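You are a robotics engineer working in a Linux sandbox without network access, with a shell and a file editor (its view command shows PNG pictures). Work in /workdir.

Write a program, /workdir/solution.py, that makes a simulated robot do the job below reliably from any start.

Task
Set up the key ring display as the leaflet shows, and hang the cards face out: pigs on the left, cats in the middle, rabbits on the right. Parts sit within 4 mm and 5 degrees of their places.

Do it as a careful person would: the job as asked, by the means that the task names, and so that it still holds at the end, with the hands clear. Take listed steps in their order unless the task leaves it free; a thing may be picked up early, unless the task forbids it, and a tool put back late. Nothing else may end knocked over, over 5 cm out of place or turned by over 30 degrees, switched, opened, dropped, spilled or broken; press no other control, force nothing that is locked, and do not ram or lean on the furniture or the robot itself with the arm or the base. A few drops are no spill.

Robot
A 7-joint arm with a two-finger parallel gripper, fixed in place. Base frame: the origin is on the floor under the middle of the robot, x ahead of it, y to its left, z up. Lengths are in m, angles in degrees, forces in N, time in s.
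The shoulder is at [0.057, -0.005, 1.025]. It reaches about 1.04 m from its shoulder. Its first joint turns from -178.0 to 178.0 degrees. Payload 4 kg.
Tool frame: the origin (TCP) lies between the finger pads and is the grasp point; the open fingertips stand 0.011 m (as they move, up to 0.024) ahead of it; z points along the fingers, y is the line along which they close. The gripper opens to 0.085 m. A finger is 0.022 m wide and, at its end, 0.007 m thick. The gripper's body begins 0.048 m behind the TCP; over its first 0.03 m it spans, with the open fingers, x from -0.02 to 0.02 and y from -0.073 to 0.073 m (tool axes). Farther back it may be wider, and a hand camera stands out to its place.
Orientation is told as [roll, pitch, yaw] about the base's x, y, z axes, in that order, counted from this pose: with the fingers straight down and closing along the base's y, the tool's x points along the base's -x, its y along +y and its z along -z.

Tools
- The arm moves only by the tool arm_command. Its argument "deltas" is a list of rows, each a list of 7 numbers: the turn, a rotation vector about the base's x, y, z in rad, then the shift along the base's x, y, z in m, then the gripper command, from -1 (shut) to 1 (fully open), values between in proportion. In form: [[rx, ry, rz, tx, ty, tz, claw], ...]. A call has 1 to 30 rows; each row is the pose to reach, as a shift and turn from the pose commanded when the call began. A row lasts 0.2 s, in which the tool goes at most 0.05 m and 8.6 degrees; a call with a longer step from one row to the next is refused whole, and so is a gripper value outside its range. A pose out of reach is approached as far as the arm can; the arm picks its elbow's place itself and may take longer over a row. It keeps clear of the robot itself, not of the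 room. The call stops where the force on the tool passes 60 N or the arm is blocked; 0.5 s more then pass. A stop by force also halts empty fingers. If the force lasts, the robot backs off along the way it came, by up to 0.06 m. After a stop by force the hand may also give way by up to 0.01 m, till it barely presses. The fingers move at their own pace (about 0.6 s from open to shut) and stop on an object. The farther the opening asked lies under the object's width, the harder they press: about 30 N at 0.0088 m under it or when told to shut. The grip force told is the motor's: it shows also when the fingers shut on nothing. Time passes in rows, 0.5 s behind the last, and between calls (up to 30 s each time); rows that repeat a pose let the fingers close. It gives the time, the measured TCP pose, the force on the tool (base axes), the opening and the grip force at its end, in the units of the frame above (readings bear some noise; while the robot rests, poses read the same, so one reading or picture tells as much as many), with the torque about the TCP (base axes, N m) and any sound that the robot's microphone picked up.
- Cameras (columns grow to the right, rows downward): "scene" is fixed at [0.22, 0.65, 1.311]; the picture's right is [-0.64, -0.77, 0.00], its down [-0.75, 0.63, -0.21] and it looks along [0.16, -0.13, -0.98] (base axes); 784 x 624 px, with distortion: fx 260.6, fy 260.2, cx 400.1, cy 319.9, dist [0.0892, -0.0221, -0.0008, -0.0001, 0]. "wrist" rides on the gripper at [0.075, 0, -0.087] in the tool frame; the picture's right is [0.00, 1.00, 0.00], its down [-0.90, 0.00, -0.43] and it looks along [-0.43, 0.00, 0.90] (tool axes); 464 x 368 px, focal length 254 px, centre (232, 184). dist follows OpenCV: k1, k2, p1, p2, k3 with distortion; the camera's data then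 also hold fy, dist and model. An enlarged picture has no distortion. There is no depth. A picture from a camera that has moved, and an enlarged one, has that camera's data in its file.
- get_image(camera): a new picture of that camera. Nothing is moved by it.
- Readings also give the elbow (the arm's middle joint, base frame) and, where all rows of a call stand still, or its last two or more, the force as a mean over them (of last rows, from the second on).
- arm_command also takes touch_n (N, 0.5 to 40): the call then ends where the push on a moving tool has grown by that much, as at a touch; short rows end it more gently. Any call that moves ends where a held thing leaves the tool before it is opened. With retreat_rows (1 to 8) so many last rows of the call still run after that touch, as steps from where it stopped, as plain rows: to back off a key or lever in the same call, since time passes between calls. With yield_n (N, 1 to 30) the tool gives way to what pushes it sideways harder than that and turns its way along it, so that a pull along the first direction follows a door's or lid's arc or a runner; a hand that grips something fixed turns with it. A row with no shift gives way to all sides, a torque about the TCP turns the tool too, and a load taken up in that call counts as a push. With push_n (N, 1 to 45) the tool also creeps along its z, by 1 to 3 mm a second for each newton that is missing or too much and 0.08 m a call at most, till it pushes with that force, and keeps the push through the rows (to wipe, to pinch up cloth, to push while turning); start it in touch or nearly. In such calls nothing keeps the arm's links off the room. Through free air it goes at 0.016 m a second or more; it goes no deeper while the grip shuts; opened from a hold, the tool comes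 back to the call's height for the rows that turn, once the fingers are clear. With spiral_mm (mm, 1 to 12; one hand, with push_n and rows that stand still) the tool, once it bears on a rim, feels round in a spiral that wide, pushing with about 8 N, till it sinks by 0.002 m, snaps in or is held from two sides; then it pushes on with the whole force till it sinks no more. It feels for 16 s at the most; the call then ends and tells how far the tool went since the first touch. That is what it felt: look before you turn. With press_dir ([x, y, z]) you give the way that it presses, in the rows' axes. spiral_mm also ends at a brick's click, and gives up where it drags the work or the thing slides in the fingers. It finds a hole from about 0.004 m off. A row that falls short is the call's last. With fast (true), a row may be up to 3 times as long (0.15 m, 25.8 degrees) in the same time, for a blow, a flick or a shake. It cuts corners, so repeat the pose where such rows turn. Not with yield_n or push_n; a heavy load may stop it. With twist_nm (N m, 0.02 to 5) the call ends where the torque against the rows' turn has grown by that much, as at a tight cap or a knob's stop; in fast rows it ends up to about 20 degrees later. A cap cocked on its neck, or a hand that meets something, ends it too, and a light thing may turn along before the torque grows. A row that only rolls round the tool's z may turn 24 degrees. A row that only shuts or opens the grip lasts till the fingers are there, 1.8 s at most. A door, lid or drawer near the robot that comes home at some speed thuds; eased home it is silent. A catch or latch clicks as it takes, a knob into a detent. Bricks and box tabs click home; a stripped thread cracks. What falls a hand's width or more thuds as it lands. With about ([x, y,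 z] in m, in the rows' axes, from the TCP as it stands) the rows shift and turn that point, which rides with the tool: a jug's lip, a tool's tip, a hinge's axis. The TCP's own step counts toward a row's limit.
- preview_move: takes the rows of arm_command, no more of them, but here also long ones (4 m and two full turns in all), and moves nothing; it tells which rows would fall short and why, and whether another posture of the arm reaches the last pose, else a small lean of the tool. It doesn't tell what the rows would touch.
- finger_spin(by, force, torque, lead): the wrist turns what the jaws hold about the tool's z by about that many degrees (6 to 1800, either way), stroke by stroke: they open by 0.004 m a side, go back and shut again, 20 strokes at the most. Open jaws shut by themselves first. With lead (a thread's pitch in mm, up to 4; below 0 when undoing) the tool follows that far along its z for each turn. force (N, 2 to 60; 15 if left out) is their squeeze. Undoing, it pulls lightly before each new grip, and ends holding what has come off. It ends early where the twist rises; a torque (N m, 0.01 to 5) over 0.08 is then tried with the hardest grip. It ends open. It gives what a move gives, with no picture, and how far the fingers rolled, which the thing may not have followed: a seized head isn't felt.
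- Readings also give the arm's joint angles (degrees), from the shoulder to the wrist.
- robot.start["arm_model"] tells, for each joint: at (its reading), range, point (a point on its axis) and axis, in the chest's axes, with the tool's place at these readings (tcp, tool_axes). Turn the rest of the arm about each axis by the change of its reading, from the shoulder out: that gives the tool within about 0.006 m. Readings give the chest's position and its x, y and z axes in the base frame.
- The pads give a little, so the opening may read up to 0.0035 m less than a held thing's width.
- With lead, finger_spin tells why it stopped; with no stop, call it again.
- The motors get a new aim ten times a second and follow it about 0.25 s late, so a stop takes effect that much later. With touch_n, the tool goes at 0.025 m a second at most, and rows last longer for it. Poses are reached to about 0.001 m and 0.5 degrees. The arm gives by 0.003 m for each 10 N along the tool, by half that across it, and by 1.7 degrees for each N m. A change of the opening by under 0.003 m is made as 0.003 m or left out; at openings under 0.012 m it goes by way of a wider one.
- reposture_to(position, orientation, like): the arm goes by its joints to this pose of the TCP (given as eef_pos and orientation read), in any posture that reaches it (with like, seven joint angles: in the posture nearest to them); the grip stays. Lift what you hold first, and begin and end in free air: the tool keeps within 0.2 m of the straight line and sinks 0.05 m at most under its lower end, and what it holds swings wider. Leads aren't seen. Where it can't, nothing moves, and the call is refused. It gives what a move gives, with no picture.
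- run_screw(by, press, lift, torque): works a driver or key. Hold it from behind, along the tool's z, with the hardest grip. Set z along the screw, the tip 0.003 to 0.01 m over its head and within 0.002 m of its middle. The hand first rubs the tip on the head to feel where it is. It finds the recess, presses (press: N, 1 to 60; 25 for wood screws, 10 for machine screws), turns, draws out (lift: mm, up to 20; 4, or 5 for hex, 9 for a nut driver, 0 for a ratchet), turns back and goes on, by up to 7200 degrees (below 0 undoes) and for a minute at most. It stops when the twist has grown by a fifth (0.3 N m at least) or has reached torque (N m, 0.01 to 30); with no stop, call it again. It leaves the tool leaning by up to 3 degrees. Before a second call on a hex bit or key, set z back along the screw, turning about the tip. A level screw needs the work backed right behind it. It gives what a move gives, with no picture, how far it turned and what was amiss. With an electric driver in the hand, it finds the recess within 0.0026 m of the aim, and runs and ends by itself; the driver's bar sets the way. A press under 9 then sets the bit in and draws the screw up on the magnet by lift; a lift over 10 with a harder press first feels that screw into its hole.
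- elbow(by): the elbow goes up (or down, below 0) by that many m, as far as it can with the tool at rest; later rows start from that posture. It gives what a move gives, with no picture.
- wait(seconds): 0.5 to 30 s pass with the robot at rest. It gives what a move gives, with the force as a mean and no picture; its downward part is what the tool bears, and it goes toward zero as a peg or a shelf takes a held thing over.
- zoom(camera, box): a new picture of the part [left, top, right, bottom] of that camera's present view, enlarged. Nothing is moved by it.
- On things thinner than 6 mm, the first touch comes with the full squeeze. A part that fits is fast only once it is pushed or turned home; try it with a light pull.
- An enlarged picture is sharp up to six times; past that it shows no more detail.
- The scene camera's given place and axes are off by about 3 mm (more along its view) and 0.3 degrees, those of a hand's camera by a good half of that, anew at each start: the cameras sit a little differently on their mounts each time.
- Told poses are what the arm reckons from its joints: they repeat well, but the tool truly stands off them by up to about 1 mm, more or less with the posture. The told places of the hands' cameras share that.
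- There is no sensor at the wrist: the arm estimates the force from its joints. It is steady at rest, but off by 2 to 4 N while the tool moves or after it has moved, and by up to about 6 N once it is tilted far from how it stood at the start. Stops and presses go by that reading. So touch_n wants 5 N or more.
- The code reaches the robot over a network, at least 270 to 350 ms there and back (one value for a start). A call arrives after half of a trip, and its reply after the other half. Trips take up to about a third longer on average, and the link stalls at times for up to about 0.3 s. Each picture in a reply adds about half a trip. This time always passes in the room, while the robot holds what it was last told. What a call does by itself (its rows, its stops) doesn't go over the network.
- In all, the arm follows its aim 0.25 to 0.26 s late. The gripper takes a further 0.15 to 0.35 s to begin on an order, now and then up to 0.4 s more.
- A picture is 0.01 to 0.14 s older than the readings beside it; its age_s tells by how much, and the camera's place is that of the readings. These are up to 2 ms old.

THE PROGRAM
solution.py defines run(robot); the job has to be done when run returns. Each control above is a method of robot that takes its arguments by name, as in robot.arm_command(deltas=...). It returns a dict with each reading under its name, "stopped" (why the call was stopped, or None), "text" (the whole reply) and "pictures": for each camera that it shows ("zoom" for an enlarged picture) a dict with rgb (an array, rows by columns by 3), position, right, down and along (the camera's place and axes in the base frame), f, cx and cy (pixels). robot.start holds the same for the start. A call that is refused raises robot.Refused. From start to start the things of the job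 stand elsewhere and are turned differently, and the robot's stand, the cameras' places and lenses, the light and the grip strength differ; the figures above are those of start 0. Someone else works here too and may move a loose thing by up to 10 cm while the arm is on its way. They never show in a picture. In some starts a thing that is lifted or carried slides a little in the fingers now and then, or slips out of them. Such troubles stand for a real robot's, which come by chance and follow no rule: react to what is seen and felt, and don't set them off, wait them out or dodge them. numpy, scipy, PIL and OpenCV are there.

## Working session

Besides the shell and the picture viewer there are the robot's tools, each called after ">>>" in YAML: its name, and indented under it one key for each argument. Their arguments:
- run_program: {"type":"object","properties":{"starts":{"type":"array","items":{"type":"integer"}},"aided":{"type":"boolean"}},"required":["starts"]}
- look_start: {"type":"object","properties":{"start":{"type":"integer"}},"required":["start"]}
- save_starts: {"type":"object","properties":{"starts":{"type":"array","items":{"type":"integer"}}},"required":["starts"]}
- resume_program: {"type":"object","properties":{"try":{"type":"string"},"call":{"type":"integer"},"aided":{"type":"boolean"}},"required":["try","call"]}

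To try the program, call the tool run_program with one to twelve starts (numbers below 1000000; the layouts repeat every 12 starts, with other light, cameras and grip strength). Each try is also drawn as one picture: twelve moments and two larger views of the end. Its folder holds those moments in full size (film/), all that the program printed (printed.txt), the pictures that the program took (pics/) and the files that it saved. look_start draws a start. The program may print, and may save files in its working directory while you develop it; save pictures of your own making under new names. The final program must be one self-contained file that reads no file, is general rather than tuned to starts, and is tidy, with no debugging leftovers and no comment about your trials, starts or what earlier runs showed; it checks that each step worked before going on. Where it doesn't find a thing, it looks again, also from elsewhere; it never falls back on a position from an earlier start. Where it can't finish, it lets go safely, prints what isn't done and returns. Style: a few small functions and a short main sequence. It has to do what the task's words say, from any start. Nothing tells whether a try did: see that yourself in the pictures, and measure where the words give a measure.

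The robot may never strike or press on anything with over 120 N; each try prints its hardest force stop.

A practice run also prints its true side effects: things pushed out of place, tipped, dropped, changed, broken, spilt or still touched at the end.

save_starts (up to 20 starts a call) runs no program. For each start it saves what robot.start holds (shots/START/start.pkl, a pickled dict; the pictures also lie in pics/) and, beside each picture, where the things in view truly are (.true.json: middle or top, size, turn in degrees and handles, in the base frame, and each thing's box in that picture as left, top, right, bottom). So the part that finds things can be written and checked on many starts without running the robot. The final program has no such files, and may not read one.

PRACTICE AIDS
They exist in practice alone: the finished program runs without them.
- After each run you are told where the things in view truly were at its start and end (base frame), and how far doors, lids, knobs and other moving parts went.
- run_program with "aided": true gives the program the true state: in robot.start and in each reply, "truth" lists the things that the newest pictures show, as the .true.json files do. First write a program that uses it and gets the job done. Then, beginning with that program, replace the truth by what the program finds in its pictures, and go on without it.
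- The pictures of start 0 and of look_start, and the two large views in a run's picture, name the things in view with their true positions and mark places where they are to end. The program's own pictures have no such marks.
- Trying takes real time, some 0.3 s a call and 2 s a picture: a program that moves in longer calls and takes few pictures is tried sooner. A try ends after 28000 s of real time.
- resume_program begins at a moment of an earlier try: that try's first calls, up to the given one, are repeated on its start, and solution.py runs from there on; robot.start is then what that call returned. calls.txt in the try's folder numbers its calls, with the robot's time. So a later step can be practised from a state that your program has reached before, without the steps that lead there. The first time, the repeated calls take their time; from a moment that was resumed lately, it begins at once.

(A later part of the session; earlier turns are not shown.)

```bash
cd /workdir; cat src/f_vision.py src/g_bench.py
```

```text
# ---------------------------------------------------------------- seeing

# Ranges of hue (degrees), saturation and lightness, on log scales in which the bench top is the reference,
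# and for thin things how much darker they are than what lies beside them.
ANY = (-999, 999)
COLOURS = {
    "pink": [(-18, 45), (0.17, 2), ANY], "yellow": [(-110, -68), (0.42, 3), (-1.2, 2)],
    "blue": [(115, 170), (0.17, 2), ANY], "green": [(-185, -135), (0.15, 2), ANY],
    "white": [ANY, (-1, 0.15), (-0.25, 2)], "grey": [ANY, (-1, 0.24), (-1.2, 2)], "dark": [ANY, ANY, (-5, -0.45)],
    "red wood": [(-50.5, -25), (0.17, 0.7), ANY], "dark wood": [(-62, 0), (0.15, 2), (-5, -0.2), (0.17, 9)],
    "pale wood": [(-100, -56), (0.14, 0.55), (-0.6, 2)], "bright wood": [(-100, -56), (0.14, 0.45), (0.24, 2)]}
SOFTNESS = (3, 0.04, 0.1, 0.1)
WHITE_FROM_BENCH = np.array([-0.19, 0.28, 0], np.float32)


def tones(rgb):
    """Red and blue against green, and lightness, on log scales."""
    logs = np.log(cv2.GaussianBlur(np.float32(rgb), (0, 0), 0.8) + 6)
    return cv2.transform(logs, np.float32([[1, -1, 0], [0, -1, 1], [0.5, 0.5, 0]]))


class View:
    """A picture without distortion, its camera, what is known to stand in it, and maps of its edges and colours."""

    def __init__(self, rgb, camera, f, centre, white, hand=NO_BOXES):
        self.rgb, self.camera, self.f, self.centre = cv2.GaussianBlur(np.float32(rgb), (0, 0), 0.7), camera, f, centre
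        self.eye, self.size = origin(camera), np.array(rgb.shape[1::-1])
        red, blue, light = cv2.split(tones(rgb) - white)
        darker = cv2.morphologyEx(light, cv2.MORPH_BLACKHAT, np.ones((int(0.04 * f) * 2 + 1,) * 2))
        self.features, self.maps = (np.degrees(np.arctan2(blue, red)), np.hypot(red, blue), light, darker), {}
        self.depth = np.pad(np.full(self.size[::-1] - 8, np.inf, np.float32), 4)
        self.screen(hand, afresh=False)
        self.past_hand = self.depth.copy()

    def pixels(self, points):
        local = (points - self.eye) @ self.camera[:3, :3]
        return local[..., :2] / np.maximum(local[..., 2:], 0.02) * self.f + self.centre

    def rays(self, pixels):
        return np.append((pixels - self.centre) / self.f, np.ones((len(pixels), 1)), 1) @ self.camera[:3, :3].T

    def screen(self, boxes, afresh=True):
        """Take what lies behind these boxes as out of sight."""
        if afresh:
            self.depth = self.past_hand.copy()
        for body, corners in zip(boxes, self.pixels(apply(boxes, CORNERS))):
            (left, top), (right, bottom) = np.clip([corners.min(0), corners.max(0) + 1], 0, self.size).astype(int)
            part = self.depth[top:bottom, left:right]
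            rays = self.rays(np.mgrid[top:bottom, left:right][::-1].reshape(2, -1).T)
            np.minimum(part, entering(self.eye, rays, body[None]).reshape(part.shape) + 2 * MM, part)

    def spend(self, colour, boxes):
        """Take this colour within the outlines of these boxes as accounted for."""
        spent = np.zeros(self.depth.shape, np.uint8)
        for corners in self.pixels(apply(boxes, CORNERS)):
            cv2.fillConvexPoly(spent, cv2.convexHull(np.int32(corners.round())), 1)
        self.map(colour)[cv2.dilate(spent, np.ones((5, 5))) > 0] = -0.2
        self.maps = {key: found for key, found in self.maps.items() if key[0] != colour or not key[1]}

    def edge_map(self):
        """Edge strength from 0 to 1, as a complex number at twice the angle across the edge."""
        light = cv2.blur(self.rgb.mean(2), (7, 7))[..., None] + 40
        gx, gy = (cv2.Sobel(self.rgb, -1, *order, scale=0.125) / light for order in ((1, 0), (0, 1)))
        doubled = ((gx + 1j * gy) ** 2).sum(2)
        return doubled / (np.abs(doubled) + 0.05 ** 2)

    def colour_map(self, colour):
        """From 1, where the colour is, down to -0.6."""
        inside = [np.minimum(feature - low, high - feature) / soft
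                  for feature, (low, high), soft in zip(self.features, COLOURS[colour], SOFTNESS)]
        return np.clip(np.min(inside, 0), -0.6, 1)

    def map(self, name, blur=0):
        if (name, blur) not in self.maps and blur:
            sharp = self.map(name)
            planes = sharp.view(np.float32).reshape(*sharp.shape, -1)
            self.maps[name, blur] = cv2.GaussianBlur(planes, (0, 0), blur).view(sharp.dtype).reshape(sharp.shape)
        elif (name, blur) not in self.maps:
            self.maps[name, blur] = self.edge_map() if name == "edges" else self.colour_map(name)
        return self.maps[name, blur]

    def project(self, poses, points):
        """For the same points at many poses: pixels as complex numbers, their indices, and which are in sight."""
        cameras = np.float32((inv(self.camera) @ poses)[:, :3].transpose(1, 0, 2).reshape(-1, 4))
        x, y, z = (cameras @ np.float32(np.append(points, np.ones((len(points), 1)), 1).T)).reshape(3, len(poses), -1)
        scale = np.float32(self.f) / np.maximum(z, 0.02)
        u, v = x * scale + np.float32(self.centre[0]), y * scale + np.float32(self.centre[1])
        column, row = (np.clip(w + 0.5, 0, int(size) - 1).astype(np.intp) for w, size in zip((u, v), self.size))
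        index = row * self.size[0] + column
        return u + 1j * v, index, (z > 0) & (z < self.depth.take(index))

    def sees(self, shape, T, points):
        """Which of these points of a shape at T are in sight."""
        return self.project(T[None], points)[2][0] & ~hidden(self.eye, apply(T, points), T @ shape.screens)


def showing(shape, eyes):
    """Which edges face each of these eyes, which are given in the shape's own axes."""
    left, right = (eyes @ shape.edges[:, k].T > (shape.edges[:, 0] * shape.edges[:, k]).sum(1) for k in (2, 3))
    return np.where(shape.rounded, left != right, left | right)


def match(shape, poses, views, vague):
    """How well colours and edges of the shape agree with the views at each pose, for poses vague by so many m."""
    score = np.zeros(len(poses))
    area, radius = norm(shape.spots[:, 1], axis=1).sum(), norm(shape.edges[:, 0], axis=1).max()
    outline = norm(shape.edges[:, 1], axis=1) @ np.where(shape.rounded, 0.12, 1)
    for view in views:
        local = apply(inv(view.camera), origin(poses))
        bounds = np.stack([-view.centre, view.size - view.centre]) / view.f * local[:, None, 2:]
        near = (np.abs(local[:, :2] - bounds.mean(1)) < np.ptp(bounds, axis=1) / 2 + 1.3 * radius).all(1)
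        if not near.any():
            continue
        T = poses[near]
        eyes = ((view.eye - origin(T))[:, None] @ T[:, :3, :3])[:, 0]
        distance = norm(eyes, axis=1)
        blur = 2 ** int(np.clip(np.round(np.log2(vague * view.f / np.median(distance))), 0, 4))
        _, index, seen = view.project(T, shape.spots[:, 0])
        seen = seen * np.maximum(eyes @ shape.spots[:, 1].T - (shape.spots[:, 0] * shape.spots[:, 1]).sum(1), 0)
        for colour in sorted(set(shape.colours)):
            these = shape.colours == colour
            found = (view.map(colour.lstrip("-"), blur // 2).take(index[:, these]) * seen[:, these]).sum(1)
            score[near] += found / distance / area * (-3 if colour[0] == "-" else 3)
        shown = showing(shape, eyes)
        rows = np.flatnonzero(shown.any(0))
        middles, index, seen = view.project(T, shape.edges[rows, 0])
        along = view.project(T, shape.edges[rows, 0] + shape.edges[rows, 1] / 10)[0] - middles
        found = -(view.map("edges", blur).take(index) * along.conj() ** 2).real / (np.abs(along) + 1e-6)
        score[near] += (found * (seen & shown[:, rows])).sum(1) * distance / view.f * 25 * blur ** 0.6 / outline
    return score


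def climb(shape, starts, views, spread, axes=np.eye(3), rounds=8, crowd=56):
    """From each start, the best matching pose within about spread (a step), by the cross-entropy method."""
    best, root = np.zeros((len(starts), 1, 6)), np.tile(np.eye(6), (len(starts), 1, 1))
    middle = best
    for vague in np.geomspace(max(spread[3:].max() / 2, 0.7 * MM), 0.5 * MM, rounds):
        steps = np.concatenate([best, middle + rng.normal(size=(len(starts), crowd, 6)) @ root], 1)
        poses = nudged(starts[:, None], steps * spread, axes)
        score = match(shape, poses.reshape(-1, 4, 4), views, vague).reshape(len(starts), -1) - 0.004 * (steps ** 2).sum(2)
        elite = np.take_along_axis(steps, np.argsort(-score)[:, :crowd // 7, None], 1)
        away, best, middle = elite - middle, elite[:, :1], elite.mean(1, keepdims=True)
        scatter = 0.75 * np.swapaxes(away, 1, 2) @ away / away.shape[1] + 0.2 * np.swapaxes(root, 1, 2) @ root
        root = np.swapaxes(np.linalg.cholesky(scatter), 1, 2)
    return nudged(starts, best[:, 0] * spread, axes), score.max(1)


def edge_misses(shape, T, view, reach):
    """For the edges in sight: middles, directions across them in the picture, how far off the picture's nearest
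    edge within reach (m) is, in pixels and in reaches, how strong that edge is, and their lengths in pixels."""
    shown = showing(shape, apply(inv(T), view.eye[None]))[0] & view.sees(shape, T, shape.edges[:, 0])
    middles, extents = apply(T, shape.edges[shown, 0]), shape.edges[shown, 1] @ T[:3, :3].T
    pixels = view.pixels(middles)
    along = (view.pixels(middles + extents / 10) - pixels) * 10
    across, reach = unit(along[:, ::-1] * [1, -1]), max(reach * view.f / norm(view.eye - origin(T)), 1.2)
    if not shown.any():
        return middles, across, *np.zeros((4, 0))
    offsets = np.arange(-np.ceil(1.5 * reach) - 1, np.ceil(1.5 * reach) + 1.1, 0.5)
    grid = np.float32(pixels[:, None] + across[:, None] * offsets[:, None])
    profile = sum(cv2.remap(view.rgb, grid + np.float32(k * unit(along)[:, None]), None, cv2.INTER_LINEAR,
                            borderMode=cv2.BORDER_REPLICATE) for k in (-1.5, 0, 1.5)) / 3
    slope = norm(profile[:, 2:] - profile[:, :-2], axis=2)
    strength = 1 - 1 / (1 + (slope / (profile[:, 1:-1].mean(2) + 40) / 0.03) ** 2)
    before, here, after = slope[:, :-2], slope[:, 1:-1], slope[:, 2:]
    peaks = (here >= before) * (here > after) * strength[:, 1:-1]
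    pick = np.arange(len(peaks)), (peaks * here ** 0.5 * np.exp(-(offsets[2:-2] / reach) ** 2)).argmax(1)
    fine = 0.25 * (after - before)[pick] / np.maximum((2 * here - before - after)[pick], 1e-6)
    off = offsets[2:-2][pick[1]] + np.clip(fine, -0.5, 0.5)
    return middles, across, off, off / reach, peaks[pick], norm(along, axis=1)


def refine(shape, T, prior, views, spread, axes=np.eye(3)):
    """T moved onto the edges in the views, and held near prior as far as spread says. Each 10 mm of edge is
    trusted to half a pixel and 0.12 mm."""
    for reach in np.array([1.5, 1, 0.7, 0.5, 0.4, 0.4]) * MM:
        from_prior = (step_between(prior, T).reshape(2, 3) @ axes).ravel()
        rows, misses = [np.diag(1 / spread)], [-from_prior / spread]
        for view in views:
            middles, across, off, share, strength, length = edge_misses(shape, T, view, reach)
            moved = apply(nudged(T, np.eye(6) * 1e-5, axes) @ inv(T), middles)
            slopes = ((view.pixels(moved) - view.pixels(middles)) * across).sum(2).T / 1e-5
            per_mm = view.f * MM / norm(middles - view.eye, axis=1)
            weight = np.sqrt(strength * length / per_mm / 10 / (1 + (share / 0.4) ** 2)) / np.hypot(0.5, 0.12 * per_mm)
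            rows.append(slopes * weight[:, None])
            misses.append(off * weight)
        T = nudged(T, np.linalg.lstsq(np.concatenate(rows), np.concatenate(misses), rcond=None)[0], axes)
    return T


def agreement(kind, T, views):
    """The shares of the edges and of the colour in sight that the views bear out, and how much is in sight."""
    shape, edges, colours = kind.shape, np.array([0, 1e-6]), np.array([0, 1e-10])
    middles, areas = np.swapaxes(shape.spots[shape.colours == kind.colour], 0, 1)
    for view in views:
        _, _, _, share, strength, length = edge_misses(shape, T, view, 0.6 * MM)
        edges += length @ (strength * np.exp(-share ** 2)), length.sum()
        seen = np.maximum((unit(apply(inv(T), view.eye[None]) - middles) * areas).sum(1), 0) * view.sees(shape, T, middles)
        colours += seen @ (view.map(kind.colour).take(view.project(T[None], middles)[1][0]) > 0), seen.sum()
    return np.array([edges[0] / edges[1], colours[0] / colours[1], colours[1] / (norm(areas, axis=1).sum() + 1e-8)])


def darkness(view, poses, outline, outward):
    """For each pose: how much darker the view is just within an outline (in mm) than just outside it."""
    inside, outside = (view.features[2].take(view.project(poses, (outline + s * outward) * MM)[1]) for s in (-0.7, 0.7))
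    return np.minimum(outside - inside, 0.6).mean(1)


def leeway(tilt, yaw, across, up):
    """A spread: degrees about the level axes and the upright one, mm along them."""
    return np.concatenate([np.radians([tilt, tilt, yaw]), np.array([across, across, up]) * MM])


def slack(kind, mm):
    """The spread within which no corner of a thing on the bench moves by much more than so many mm."""
    angle = np.degrees(mm * MM / norm(kind.shape.edges[:, 0], axis=1).max())
    return leeway(angle, 1.5 * angle, mm, mm / 2)


def best_fit(kind, starts, views, spread, axes=np.eye(3), searching=True):
    """The pose near one of the starts that matches the views best, and how far they bear it out."""
    starts = np.reshape(starts, (-1, 4, 4))
    found, score = climb(kind.shape, starts, views, spread, axes) if searching else (starts, np.zeros(len(starts)))
    found = np.array([refine(kind.shape, found[k], starts[k], views, spread, axes) for k in np.argsort(-score)[:4]])
    best = found[match(kind.shape, found, views, 0.5 * MM).argmax()]
    shares = agreement(kind, best, views)
    FITLOG(kind, starts[0], best, views, shares, (shares > kind.least).all(), axes)
    return best, shares


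def slid(kind, T, views):
    """T, or a pose along the length of a long thing that matches clearly better: its long edges fit there as well."""
    sizes = norm(kind.shape.boxes[0, :3, :3], axis=0)
    if sizes.max() < 0.1:
        return T
    slides = np.arange(-50, 51) * 2 * MM
    poses = T @ shift(slides[:, None] * np.eye(3)[sizes.argmax()])
    scores = match(kind.shape, poses, views, MM)
    return T if scores.max() < 1.03 * scores[np.abs(slides) < 5 * MM].max() else poses[scores.argmax()]


def fit(kind, starts, views, spread):
    """The best fit, or None if the views don't show such a thing there."""
    best, shares = best_fit(kind, starts, views, spread)
    if (better := slid(kind, best, views) if kind.lies else best) is not best:
        best, shares = best_fit(kind, better, views, spread)
    return best if (shares > kind.least).all() else None


def track(thing, kind, views, spreads, axes=np.eye(3), enough=0.78):
    """Set a thing's pose by these views: on the nearest edges, or within the first spread, unless a wider one
    matches clearly better. Gives how far its farthest corner has moved."""
    before, fits = thing.corners, []
    for count, spread in zip((1, 4, 5, 8), (spreads[0], *spreads)):
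        starts = nudged(thing.pose, rng.normal(size=(count, 6)) * (spread - spreads[0]) * 0.7, axes)
        found, (edges, colour, _) = best_fit(kind, starts, views, spread, axes, count > 1)
        if edges > min(kind.least[0], 0.42) and colour > kind.least[1] - 0.38:
            fits.append((edges - 0.12 * (spread is not spreads[0]), found))
        if fits and max(fits, key=itemgetter(0))[0] > (enough if count > 1 else 0.8):
            break
    if not fits:
        raise Trouble(f"the {kind.shape.name} is not where it was thought to be")
    thing.pose = max(fits, key=itemgetter(0))[1]
    return norm(thing.corners - before, axis=1).max()


def settled(kind, T):
    """T, set exactly upright or flat where that moves no part of a thing of this kind by much."""
    axes = T[:3, 2:3].T if len(kind.same) > 1 else T[:3, :3].T
    up = max(np.concatenate([axes, -axes]), key=lambda axis: axis[2])
    flat = nudged(T, np.append(np.cross(up, Z), np.zeros(3)))
    moved = norm(Thing(kind, flat).corners - Thing(kind, T).corners, axis=1).max()
    return T if kind in CARDS or moved > 3.5 * MM else flat


def in_sight(thing, views):
    """The thing's kind without what is hidden of it, so that no fit gains by drawing it out of its place."""
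    shape = copy.copy(thing.kind.shape)
    edges, spots = (np.any([view.sees(shape, thing.pose, rows[:, 0]) for view in views], 0)
                    for rows in (shape.edges, shape.spots))
    lengths = norm(shape.edges[:, 1], axis=1)
    if lengths @ edges < min(0.2, 0.12 * lengths.sum()):
        raise Hidden(f"the {shape.name} is hidden")
    shape.edges, shape.rounded = shape.edges[edges], shape.rounded[edges]
    if spots.any():
        shape.spots, shape.colours = shape.spots[spots], shape.colours[spots]
    return replace(thing.kind, shape=shape)


def refit(thing, views, mm):
    """Track a thing that stands or lies within about so many mm of where it was."""
    wide, thing.pose = slack(thing.kind, mm), settled(thing.kind, thing.pose)
    steady = thing.kind not in CARDS and np.abs(thing.pose[2, :3]).max() > 0.9999
    close = np.minimum(wide, leeway(0.3, 90, 99, 0.7) if steady else leeway(3, 90, 99, 99))
    return track(thing, in_sight(thing, views), views, [close, *(np.minimum(k * wide, leeway(6, 90, 99, 99)) for k in (2, 4))])

# ---------------------------------------------------------------- finding things on the bench

WORK_AREA = box(1120, (-215, 380), 2000)
FLUSH, LEANING = 0.7, 12
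PEG_RIMS = MM * np.array([[((0, y, 19 * s), (0, y, 32 * s)) for y in (-2, 0, 2)] for s in (-1, 1)]
                         + [[((0, 2 * s, z), (0, 7 * s, z)) for z in (-17, 0, 17)] for s in (-1, 1)])


def lowest(shape, poses):
    """The height of the lowest corner at each pose."""
    return apply(poses[..., None, :, :] @ shape.boxes, CORNERS)[..., 2].min((-1, -2))


def within(region, points):
    return (np.abs(apply(inv(region), points)) < 1).all(-1)


def all_boxes(things, part="boxes"):
    return np.concatenate([NO_BOXES] + [getattr(thing, part) for thing in things])


def best_few(poses, scores, count):
    """The best poses that differ from each other."""
    poses, kept = poses[np.argsort(-scores)], []
    while len(poses) and len(kept) < count:
        kept.append(poses[0])
        distance, angle = apart(poses, poses[0])
        poses = poses[(distance > 0.015) | (angle > 25)]
    return np.array(kept)


def patches(view, colour, join, wanted, count=800):
    """Rays through the patches of a colour, most of them near a patch's middle; gaps of join pixels are closed."""
    mask = cv2.morphologyEx(np.uint8(view.map(colour, 2) > 0.1), cv2.MORPH_CLOSE, np.ones((join, join)))
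    _, labels, stats, middles = cv2.connectedComponentsWithStats(mask)
    rows, columns = np.nonzero(labels)
    pixels, labels = np.stack([columns, rows], 1), labels[rows, columns]
    chance = wanted(view.rays(pixels)) / np.sqrt(stats[labels, cv2.CC_STAT_AREA])
    if not chance.any():
        return np.zeros((0, 3))
    drawn = rng.choice(len(pixels), count, p=chance / chance.sum())
    middles = middles[labels[drawn]]
    return view.rays(middles + (pixels[drawn] - middles) * rng.uniform(0, 1, (count, 1)) ** 2)


def tilts(kind):
    """The degrees of tilt with which a kind of thing is looked for, in turn."""
    return [LEANING] * 2 if kind in CARDS else [FLUSH, FLUSH if kind in (LEAFLET, PLINTH, *PACKING) else LEANING]


def account_for(thing, views):
    """Take what a thing hides in these views as out of sight, and its colour as explained."""
    for view in views:
        view.screen(thing.screens, afresh=False)
        for colour in {thing.kind.colour, "white"} if thing.kind in CARDS else {thing.kind.colour}:
            view.spend(colour, thing.boxes)


def standing_out(poses, views):
    """For pegs at these poses: how much darker they are than what lies past their ends and sides, at the least.
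    The shadow at the foot of a block looks like a peg in all but this."""
    total, count = np.zeros((2, len(poses), len(PEG_RIMS)))
    for view in views:
        _, index, seen = view.project(poses @ turn(Z, heading(origin(inv(poses) @ view.camera))), PEG_RIMS.reshape(-1, 3))
        light, seen = view.features[2].take(index).reshape(-1, 4, 3, 2), seen.reshape(-1, 4, 3, 2).all(3)
        total += (np.minimum(light[..., 1] - light[..., 0], 0.5) * seen).sum(2)
        count += seen.sum(2)
    return (total / (count + 0.5)).min(1)


class Bench:
    """What is known of the bench: the frame of the kit's board, the things on and around it, the part that each
    finished step has placed, and the tool poses at which something has failed."""

    def __init__(self, frame):
        self.frame, self.things, self.placed, self.failures = frame, [], {}, []

    def all(self, kind):
        return [thing for thing in self.things if thing.kind is kind]

    def one(self, kind):
        if not self.all(kind):
            raise Trouble(f"the {kind.shape.name} is not to be seen")
        return self.all(kind)[0]

    def boxes(self, *without, part="boxes"):
        return all_boxes([thing for thing in self.things if thing not in without], part)

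    def ground(self):
        return self.frame @ [BOARD, TABLE]

    def obstacles(self, *without):
        return np.concatenate([self.ground(), self.frame @ WALLS, self.boxes(*without)])

    def reframe(self):
        """Set the frame of the board by its holders, if they stand as packed."""
        seen, packed = origin(np.array([self.one(kind).pose for kind in PACKING])), origin(np.array(list(PACKING.values())))
        twist = turn(Z, heading(seen[1:].mean(0) - seen[0]) - heading(packed[1:].mean(0) - packed[0]))
        frame = shift(seen.mean(0)) @ twist @ shift(-packed.mean(0))
        if norm(apply(frame, packed) - seen, axis=1).max() < 6 * MM:
            self.frame = frame

    def display(self):
        """The broad parts of the display so far, and all of them as one thing."""
        broad = {step: part for step, part in self.placed.items() if step.kind in (PLINTH, POST, PANEL, HEADER)}
        shape = joined(*[(step.kind.shape, step.pose) for step in broad])
        return broad.values(), Thing(Kind(shape, "red wood", 1, [EYE], least=(0.45, 0, 0)), level(self.one(PLINTH).pose))

    def stand(self, T):
        """Take the display to stand at this pose, with all its parts in their places."""
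        for step, part in self.placed.items():
            part.pose = T @ step.rest

    def homes(self, kind):
        """The poses in which a kind of part is packed."""
        if kind in LAID_OUT:
            return self.frame @ np.reshape(LAID_OUT[kind], (-1, 4, 4))
        holder, poses, _ = SLOTS[kind]
        return self.one(holder).pose @ poses @ (at(y=-3.3) @ turn(X, 6) if kind in CARDS else EYE)

    def floor(self):
        """The boxes that things can lie on."""
        return np.concatenate([self.ground(), all_boxes([thing for thing in self.things if thing.kind in (PLINTH, *PACKING)])])

    def holds(self, points):
        """Which points are on the part of the bench where things may lie."""
        behind = [within(thing.pose @ box(440, (0, 400), 1000), points) for thing in self.all(LEAFLET)]
        return within(self.frame @ WORK_AREA, points) & ~np.any(behind, 0)

    def floor_points(self):
        """A grid of points just over all on which things may lie."""
        eye = origin(self.frame) + 20 * Z
        ways = origin(self.frame @ products(at(x=np.arange(-550, 551, 22)), at(y=np.arange(-180, 331, 22)))) - eye
        points = eye + ways * entering(eye, ways, self.floor())[:, None] + 5 * MM * Z
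        return points[self.holds(points)]

    def bears(self, thing):
        """Whether a thing rests on something, and is not sunk into the bench."""
        over, beside = (clearance(thing.boxes[None], boxes)[0] for boxes in (self.ground(), self.boxes(thing)))
        return over > -4 * MM and min(over, beside) < 4 * MM

    def guesses(self, kind, view, tilt):
        """Poses in which a thing would lie, give or take some degrees of tilt, where the view shows its colour."""
        def reach(rays, height):
            return view.eye + rays * ((height - view.eye[2]) / rays[:, 2])[:, None]

        rays = np.concatenate([patches(view, kind.colour, join, lambda rays: self.holds(reach(rays, self.frame[2, 3])))
                               for join in (7, 55)])
        tilts = turn(X, rng.standard_t(3, len(rays)) * tilt) @ turn(Y, rng.standard_t(3, len(rays)) * tilt / 2)
        poses = turn(Z, rng.uniform(0, 360, len(rays))) @ tilts @ rng.choice(kind.lies, len(rays))
        heights = view.eye[2] + rays[:, 2] * np.minimum(entering(view.eye, rays, self.floor()), 2)
        poses[:, :3, 3] = reach(rays, heights - lowest(kind.shape, poses))
        return poses

    def search(self, kind, views, tilt=FLUSH, hints=NO_BOXES):
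        """Look all over the views for one more thing of a kind."""
        poses = self.homes(kind) if kind is LEAFLET else np.concatenate([self.guesses(kind, view, tilt) for view in views])
        if not len(poses):
            return None

        def bonus(poses):
            return 3 * len(views) * standing_out(poses, views) if kind is PEG else 0

        poses = np.concatenate([hints, best_few(poses, match(kind.shape, poses, views, 4 * MM) + bonus(poses), 10)])
        poses, scores = climb(kind.shape, poses, views, leeway(tilt, 10, 10, 4 + tilt / 4))
        poses = best_few(poses, scores + bonus(poses), max(8 // len(kind.alike), 1) if tilt > FLUSH else 1)
        found = fit(kind, products(poses, kind.alike), views, leeway(tilt / 2, 3, 3, 2))
        return None if found is None or kind is PEG and standing_out(found[None], views)[0] < 0.15 else settled(kind, found)

    def missing(self):
        return [kind for kind in KINDS if len(self.all(kind)) < kind.count]

    def add(self, thing, views):
        self.things.append(thing)
        account_for(thing, views)

    def seek(self, views, kinds=KINDS):
        """Add the missing things that the views show, flush on what bears them or else leaning. Gives those things."""
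        count = len(self.things)
        for kind in kinds:
            for tilt in tilts(kind) * kind.count:
                if kind in self.missing() and (found := self.search(kind, views, tilt)) is not None:
                    self.add(Thing(kind, found, kind in MARKS), views)
        return self.things[count:]

    def find(self, kind, starts, views, spread):
        """Add a thing of this kind at each of the starts where the views show one."""
        for start in starts[np.argsort(-match(kind.shape, starts, views, 2 * MM))]:
            if len(self.all(kind)) < kind.count and agreement(kind, start, views)[1] > 0.5 * kind.least[1]:
                found = fit(kind, [start] * 2, views, spread)
                if found is not None:
                    self.add(Thing(kind, settled(kind, found), kind is HEADER), views)
```

```bash
cd /workdir; cat src/j_look.py
```

```text
# ---------------------------------------------------------------- looking

UNKNOWN = np.array([box(1000, 500, (0, 110)), box(1300, (200, 450), (0, 280))])
DISPLAY_FRONT = products(at(x=np.arange(-120, 121, 60)), at(z=np.arange(0, 241, 60)), at(y=-50))
PEG_TIP = np.array([((2.4, y, 25), Z) for y in (-1.5, -0.5, 0.5, 1.5)]
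                   + [((0, 3.94 * s, z), s * Y) for s in (-1, 1) for z in (13, 17, 21)])


def surface_of(thing, most=60):
    """Some points on a thing, and the normals times areas that go with them."""
    spots = thing.kind.shape.spots
    spots = spots[rng.permutation(len(spots))[:most]]
    return apply(thing.pose, spots[:, 0]), spots[:, 1] @ thing.pose[:3, :3].T


def lettering(header, view):
    """How much the view looks like the text "little charms", upright on the front of a header at this pose."""
    x, z = np.meshgrid(np.arange(-80, 80.1, 1), np.arange(-20, 20.1, 1))
    points = np.stack([x, np.full(x.shape, -7.5), z], -1).reshape(-1, 3) * MM
    seen = view.sees(HEADER.shape, header, points).reshape(x.shape)
    letters, ascenders, gap = np.abs(z) < 6, np.abs(z - 10.5) < 2, (np.abs(z) < 6) & (np.abs(x + 16) < 4)
    if seen[letters].mean() < 0.4 or unit(origin(header) - view.eye) @ header[:3, 1] < 0.25:
        return 0
    light = view.features[2].take(view.project(header[None], points)[1][0]).reshape(x.shape)
    ink = seen & (light > np.percentile(light[seen], 35) + 0.25)

    def inked(zone):
        return ink[zone].sum() / max(seen[zone].sum(), 1)

    upright = 2 * (inked(ascenders) - inked(ascenders[::-1, ::-1])) - inked(gap) + inked(gap[::-1, ::-1])
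    return inked(letters) + upright - 3 * max(inked(z > 15), inked(z < -15)) - 0.05


def legibility(kind, T, view):
    """How clearly the view shows the marks of a part at this pose: 0 where they would be out of sight."""
    if kind is HEADER:
        return lettering(T, view)
    *_, share, strength, length = edge_misses(MARKS[kind][1], T, view, 0.6 * MM)
    return length @ (strength * np.exp(-share ** 2) - 0.3) / (length.sum() + 30)


class Lookout:
    """Keeps what is known of the bench up to date, with the hand's camera."""

    def __init__(self, arm):
        self.arm, self.camera, self.bench, self.surveys = arm, HandCamera(arm), Bench(AHEAD), 0

    def obstacles(self):
        return self.bench.obstacles(self.arm.held)

    def close_up(self, thing, points=None):
        return self.camera.close_up(thing.corners if points is None else points, self.bench.boxes(thing, part="screens"))

    def best_views(self, tools, points, areas, least_room):
        """Those of these tool poses from which a surface shows, the best first."""
        arm, screens = self.arm, self.bench.boxes(self.arm.held, part="screens")
        worth = -0.1 * efforts(tools[:, None], self.obstacles())[1].min(1) - np.array([0.3, 0.001]) @ apart(tools, arm.tool)
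        room = clearance(tools[:, None] @ arm.boxes(), np.concatenate([self.obstacles(), STAND]))
        possible = np.isfinite(worth) & (room >= least_room)
        sight = np.array([self.camera.sight(tool, points, areas, np.concatenate([screens, tool @ arm.screens()]))
                          for tool in tools[possible]])
        order = np.argsort(-worth[possible] - sight / sight.max(initial=0.01))
        return tools[possible][order[sight[order] > 0.03]]

    def visit(self, points, areas, unlike=(), count=400):
        """Go to where a surface shows well, from another side than in any views given. Gives whether there is such a place."""
        ways = unit(unit(rng.normal(size=(count, 3)) * [1, 1, 0]) - Z * np.tan(rng.uniform(0.5, 1.5, (count, 1))))
        distances = np.maximum(1.3 * np.ptp(points, axis=0).max(), 0.17) + rng.uniform(0, 0.12, (count, 1))
        tools = self.camera.aimed(points.mean(0), ways, distances, rng.normal(size=(count, 3)))
        for view in unlike:
            tools = tools[unit(origin(tools @ self.camera.lens) - points.mean(0)) @ unit(view.eye - points.mean(0)) < 0.85]
        return any(self.arm.reach(tool, self.obstacles()) for tool in self.best_views(tools, points, areas, 0.03)[:5])

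    def examine(self, thing):
        """Look for a thing anew in close views from two sides, however it may lie. Where it isn't there after all,
        it is struck off. Gives whether it is kept."""
        bench, kind, views = self.bench, thing.kind, []
        for _ in range(2):
            if self.visit(*surface_of(thing), views):
                views.append(self.close_up(thing, np.concatenate(thing.corners + CORNERS[:, None] * 0.015)))
        found = [Thing(kind, T) for tilt in tilts(kind) if views and (T := bench.search(kind, views, tilt, thing.pose[None])) is not None]
        bench.things.remove(thing)
        found = [other for other in found if bench.bears(other)] if views else [thing]
        if found:
            thing.pose = max(found, key=lambda other: agreement(kind, other.pose, views)[0]).pose
            bench.things.append(thing)
        return bool(found)

    def gather(self, views):
        """Add the missing things that the views show and a close look bears out."""
        for _ in range(3):
            if all([self.examine(thing) for thing in self.bench.seek(views) if thing.kind in GRIPS]):
                break

    def sight(self, thing, views, mm):
        """Add a close view of a thing from here to the views, and set its pose by them. Gives how far it has moved."""
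        views.append(self.close_up(thing))
        try:
            moved = refit(thing, views, mm)
            if agreement(thing.kind, thing.pose, views[-1:])[0] < 0.45 or not self.bench.bears(thing):
                raise Trouble(f"the {thing.kind.shape.name} has been moved")
            return moved
        except Trouble:
            thing.lost = True
            raise

    def inspect(self, thing, mm):
        """Look closely at a thing from where it shows well."""
        self.visit(*surface_of(thing))
        self.sight(thing, [], mm)

    def read(self, thing):
        """Look at the two sides of a part that may bear its marks till they show, to tell which way round it is."""
        kind, views, (points, areas) = thing.kind, [], surface_of(thing, 999)
        normal = thing.pose[:3, :3] @ MARKS[kind][0]
        for side in sorted((normal, -normal), key=lambda side: side @ (origin(thing.pose) - SHOULDER)):
            on_side = unit(areas) @ side > 0.9
            if thing.doubtful and self.visit(points[on_side], areas[on_side]):
                self.sight(thing, views, 3)
                scores = np.array([[legibility(kind, T, view) for view in views] for T in thing.pose @ kind.alike])
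                best = scores.sum(1).argmax()
                thing.pose, thing.doubtful = thing.pose @ kind.alike[best], scores[best, -1] < 0.3

    def check_store(self, thing):
        """Take a round thing that stands in its holder to be where the holder is seen to have it: being large, the
        holder shows better how far off it is. Gives whether the thing is such a one."""
        place = place_of(self.bench, thing)
        if place.base is not PEG_BLOCK:
            return False
        refit(self.bench.one(PEG_BLOCK), [self.close_up(self.bench.one(PEG_BLOCK))], 3)
        thing.pose = located(self.bench, place.drawn).turned_like(thing.pose)
        return True

    def check_hold(self):
        """See how the held thing sits in the fingers. Gives how far that has changed."""
        arm, thing = self.arm, self.arm.held
        close = HANDLING[thing.kind].doubt * np.repeat([np.radians(1), MM], 3)
        spreads = [close, np.append(close[:3] * [1, 5, 1], [4 * MM, close[4], 4 * MM]), np.array([0.05, 0.17, 0.05, 0.01, MM, 0.01])]
        sight = origin(thing.pose) - origin(arm.tool @ self.camera.lens)
        axes = facing(sight, np.cross(arm.tool[:3, 1], sight))[:3, :3]
        moved = track(thing, thing.kind, [self.close_up(thing)], spreads, axes)
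        arm.take(thing)
        return moved

    def peek(self, holder, point, out, count=200):
        """Shift the hand till it has a good view of a mouth from another side, and take that view."""
        across = facing(out, X + 0.3 * Y + 0.1 * Z, origin(holder.pose @ shift(point)))
        ring = origin(across @ SPINS[::2] @ at(x=13, z=1))
        steps = np.clip(rng.normal(size=(count, 6)), -1.3, 1.3) * rng.uniform(0.3, 1, (count, 1)) * np.repeat([0.22, 0.05], 3)
        ways = nudged(self.arm.tool, steps[:, None] * np.linspace([0], [1], 11))
        room = clearance((ways[:, 1:, None] @ self.arm.boxes()).reshape(count, -1, 4, 4), self.obstacles(), 9 * MM)
        rays = unit(origin(ways[:, [0, -1]] @ self.camera.lens) - origin(across))
        parallax = norm(rays[:, 0] - rays[:, 1], axis=1) * (room > 8 * MM)
        tools = ways[parallax > min(0.2, 0.4 * parallax.max()), -1]
        for tool in self.best_views(tools, ring, np.tile(out, (len(ring), 1)), 8 * MM) if len(tools) else []:
            if np.abs(reaching(tool, self.arm.joints) - self.arm.joints).max() < 25:
                self.arm.line(tool)
                break
        return self.close_up(holder, apply(across, CORNERS * [0.04, 0.04, 0]))

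    def follow(self, point, mm=2.5):
        """See from here where the display stands. Where it tips, it is taken to have shifted as it has at the point."""
        parts, whole = self.bench.display()
        local = inv(whole.pose) @ shift(point)
        views = [self.camera.close_up(whole.corners, self.bench.boxes(*parts, part="screens"))]
        with suppress(Hidden):
            track(whole, in_sight(whole, views), views, [slack(whole.kind, mm) * k for k in (1, 2, 4)], enough=0.6)
            self.bench.stand(shift(origin(whole.pose @ local) - origin(level(whole.pose) @ local)) @ level(whole.pose))

    def follow_place(self, place):
        """Move a place in the display along with the display."""
        if place.drawn in STEPS:
            self.follow(origin(place.pose))
            place.pose = located(self.bench, place.drawn).pose

    def check_mouths(self, place):
        """Look at the mouths of a place from two sides, and move the place to where they are."""
        start = self.arm.tool
        self.follow_place(place)
        for holder, point in place.mouths:
            views = [self.close_up(holder), self.peek(holder, point, place.out)]
            self.arm.go(start)
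            with suppress(Trouble if holder.kind is POST else Hidden):
                refit(holder, views, 1.3)
            place.pose = located(self.bench, place.drawn).pose

    def gauge(self, peg, place):
        """Find a peg in the display by its dark tip. Gives how far it is out of its hole, or None if the tip is hidden."""
        peg.pose = place.rest
        view = self.close_up(peg)
        tip, outward = np.swapaxes(PEG_TIP @ facing(Z, -origin(inv(peg.pose) @ view.camera))[:3, :3].T, 0, 1)
        if not view.project(place.pose @ sagging(np.array([0, 3.0])), (tip + 1.5 * outward) * MM)[2].all():
            return None
        out, aside = np.reshape(np.meshgrid(np.arange(-0.6, 7, 0.2), np.arange(-6, 6.1, 0.5)), (2, -1))
        poses = place.pose @ sagging(out, aside)
        scores = darkness(view, poses, tip, outward)
        FITLOG(PEG, peg.pose, poses[scores.argmax()], [view], np.array([scores.max(), out[scores.argmax()]]), True, peg.pose[:3, :3])
        if scores.max() < 0.15:
            raise Trouble("a peg is not in its hole")
        peg.pose = poses[scores.argmax()]
        return out[scores.argmax()] * MM

    def looseness(self, steps):
        """How far the pegs of these steps are out of their holes, as far as three places show them."""
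        outs = dict.fromkeys(steps)
        for _ in range(3):
            unseen = [step for step in steps if outs[step] is None]
            if unseen:
                tips = np.array([located(self.bench, step).rest @ at(z=25) for step in unseen])
                self.visit(origin(tips), unit(tips[:, :3, 1] + tips[:, :3, 2]))
                self.follow(origin(tips).mean(0))
                outs.update({step: self.gauge(self.bench.placed[step], located(self.bench, step)) for step in unseen})
        return {step: out or 0 for step, out in outs.items()}

    def check_seat(self, thing, place):
        """See that a thing which has been let go at a place has stayed there."""
        thing.pose = landing(thing.kind, place.pose)
        if not place.mouths:
            self.inspect(thing, 6)
            return
        self.follow_place(place)
        thing.pose = place.rest
        if thing.kind is PEG and place.drawn in STEPS:
            self.gauge(thing, place)
            return
        refit(thing, [self.close_up(thing)], 2)
        if not place.has(thing):
            raise Trouble(f"the {thing.kind.shape.name} does not sit right")

    def overlook(self, middle):
        """Go to where the bench shows round so many mm right of its middle, each time a little differently.
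        Gives whether there is a way."""
        spread = np.linspace(0.5 * min(self.surveys, 1), 1.5, 40)
        a, b, up, yaw, tilt = rng.normal(size=(5, 40)) * np.array([[40], [50], [15], [25], [8]]) * spread
        eyes = self.bench.frame @ at(middle + a, b - 110, 480 + up) @ turn(Z, 90 + yaw) @ turn(Y, tilt - 30) @ turn(X, 180)
        tools, obstacles = eyes @ shift(-origin(self.camera.lens)), np.concatenate([self.obstacles(), self.bench.frame @ UNKNOWN])
        return any(self.arm.reach(tool, obstacles) for tool in tools[efforts(tools[:, None])[1].min(1) < 2][:8])

    def find_board(self):
        """Find the kit's board with the scene camera, or else with the hand's."""
        frame = board_frame(self.arm.robot.get_image(camera="scene")["pictures"]["scene"])
        for middle in (0, 150, -150):
            if frame is None and self.overlook(middle):
                frame = board_frame(self.camera.wide_picture())
        if frame is None:
            raise Trouble("the kit is not to be seen")
        self.bench.frame = level(frame)

    def survey(self):
        """Take pictures of the whole bench, and of the display from its front."""
        arm, bench = self.arm, self.bench
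        pictures = [self.camera.wide_picture() for middle in (380, 80, -250) if self.overlook(middle)]
        if not pictures:
            raise Trouble("the arm found no way to look at the bench")
        if self.camera.white is None:
            self.camera.calibrate(white_of([picture["rgb"] for picture in pictures]))
        if len(bench.placed) > 3:
            front = bench.placed[STEPS[0]].pose @ DISPLAY_FRONT
            if self.visit(origin(front), -front[:, :3, 1]):
                pictures.append(self.camera.wide_picture())
        self.surveys += 1
        return [self.camera.view(picture, arm.screens()) for picture in pictures]

    def confirm(self, thing, views):
        """Whether a known thing is still where it was, as far as the views can tell."""
        for view in views:
            view.screen(self.bench.boxes(thing, self.arm.held, part="screens"))
        trial = replace(thing)
        try:
            return (agreement(thing.kind, thing.pose, views)[2] < 0.02
                    or refit(trial, views, 2) < 5 * MM and slid(thing.kind, trial.pose, views) is trial.pose)
        except Trouble as trouble:
            return isinstance(trouble, Hidden)

    def still_there(self, step):
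        """Whether a close look shows the part of a step in the display."""
        part = self.bench.placed[step]
        for _ in range(2):
            try:
                self.visit(*surface_of(part))
                self.check_seat(part, located(self.bench, step))
                return True
            except Trouble:
                part.pose = located(self.bench, step).rest
        return False

    def check_display(self, views):
        """Find the display again, and strike off the parts that have left it: any that holds no later one, and
        that the views don't bear out."""
        bench, (parts, whole) = self.bench, self.bench.display()
        for view in views:
            view.screen(bench.boxes(*parts, self.arm.held, part="screens"))
        starts = [whole.pose] * 2
        if agreement(whole.kind, whole.pose, views)[0] < 0.5:
            starts += [T for T in [bench.search(PLINTH, views) for _ in range(3)] if T is not None]
        found = fit(whole.kind, starts, views, slack(whole.kind, 4))
        bench.stand(level(whole.pose if found is None else found))
        for step in reversed(STEPS[1:]):
            if step in bench.placed and not any(earlier is step for later in bench.placed for earlier, _ in later.mouths):
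                part = bench.placed[step]
                for view in views:
                    view.screen(bench.boxes(part, self.arm.held, part="screens"))
                edges, colour, share = agreement(part.kind, part.pose, views)
                if not (min(edges, colour) > 0.6 and share > 0.05 or self.still_there(step)):
                    bench.things.remove(bench.placed.pop(step))

    def take_stock(self, views):
        """Keep the things that are still there, and find the others: first where they belong, then anywhere."""
        bench = self.bench
        sure = [self.arm.held, *bench.placed.values()]
        known, bench.things = [thing for thing in bench.things if thing in sure or self.confirm(thing, views)], []
        for view in views:
            view.screen(NO_BOXES)
        for thing in known:
            bench.add(thing, views * (thing is not self.arm.held))
        for spread, kind in itertools.product((leeway(0.1, 1, 4, 2), leeway(0.1, 3, 10, 6)), PACKING):
            bench.find(kind, bench.homes(kind), views, spread)
        bench.seek(views, PACKING)
        bench.reframe()
        for kind in (HEADER, PANEL, POST, PEG, *CARDS, FINIAL):
            bench.find(kind, bench.homes(kind), views, leeway(2 if kind in CARDS else 1, 1, 2, 1))
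        for kind in bench.missing():
            if bench.placed and kind in GRIPS:
                bench.find(kind, np.array([place.rest for place in places_for(bench, kind, STEPS)]), views, slack(kind, 3))
        self.gather(views)

    def rummage(self, views):
        """Look for what is missing in the patches of the bench that the views show worst, the largest first."""
        bench, points = self.bench, self.bench.floor_points()
        unseen = 1 / (1 + sum(view.project(EYE[None], points)[2][0] for view in views)) ** 3
        near = norm(points[:, None] - points, axis=2) < 0.12
        for _ in range(4):
            patch = near[(near @ unseen).argmax()]
            if bench.missing() and self.visit(points[patch], unseen[patch, None] * Z):
                view = self.camera.view(self.camera.wide_picture(), self.arm.screens())
                for thing in bench.things:
                    account_for(thing, [view])
                self.gather([view])
            unseen[patch] *= 0.01

    def look_over(self):
        """Find all things on the bench, from more places if need be, and see which steps are done."""
        bench = self.bench
        if not bench.things:
            self.find_board()
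        views = self.survey()
        if len(bench.placed) == 1:
            bench.placed.clear()
        if bench.placed:
            self.check_display(views)
        self.take_stock(views)
        bench.placed[STEPS[0]] = bench.one(PLINTH)
        if bench.missing() and bench.one(LEAFLET):
            self.rummage(views)
        for step in STEPS[1:]:
            for thing in bench.all(step.kind):
                if thing not in (self.arm.held, *bench.placed.values()) and located(bench, step).has(thing):
                    bench.placed.setdefault(step, thing)
        bench.stand(level(bench.one(PLINTH).pose))
```

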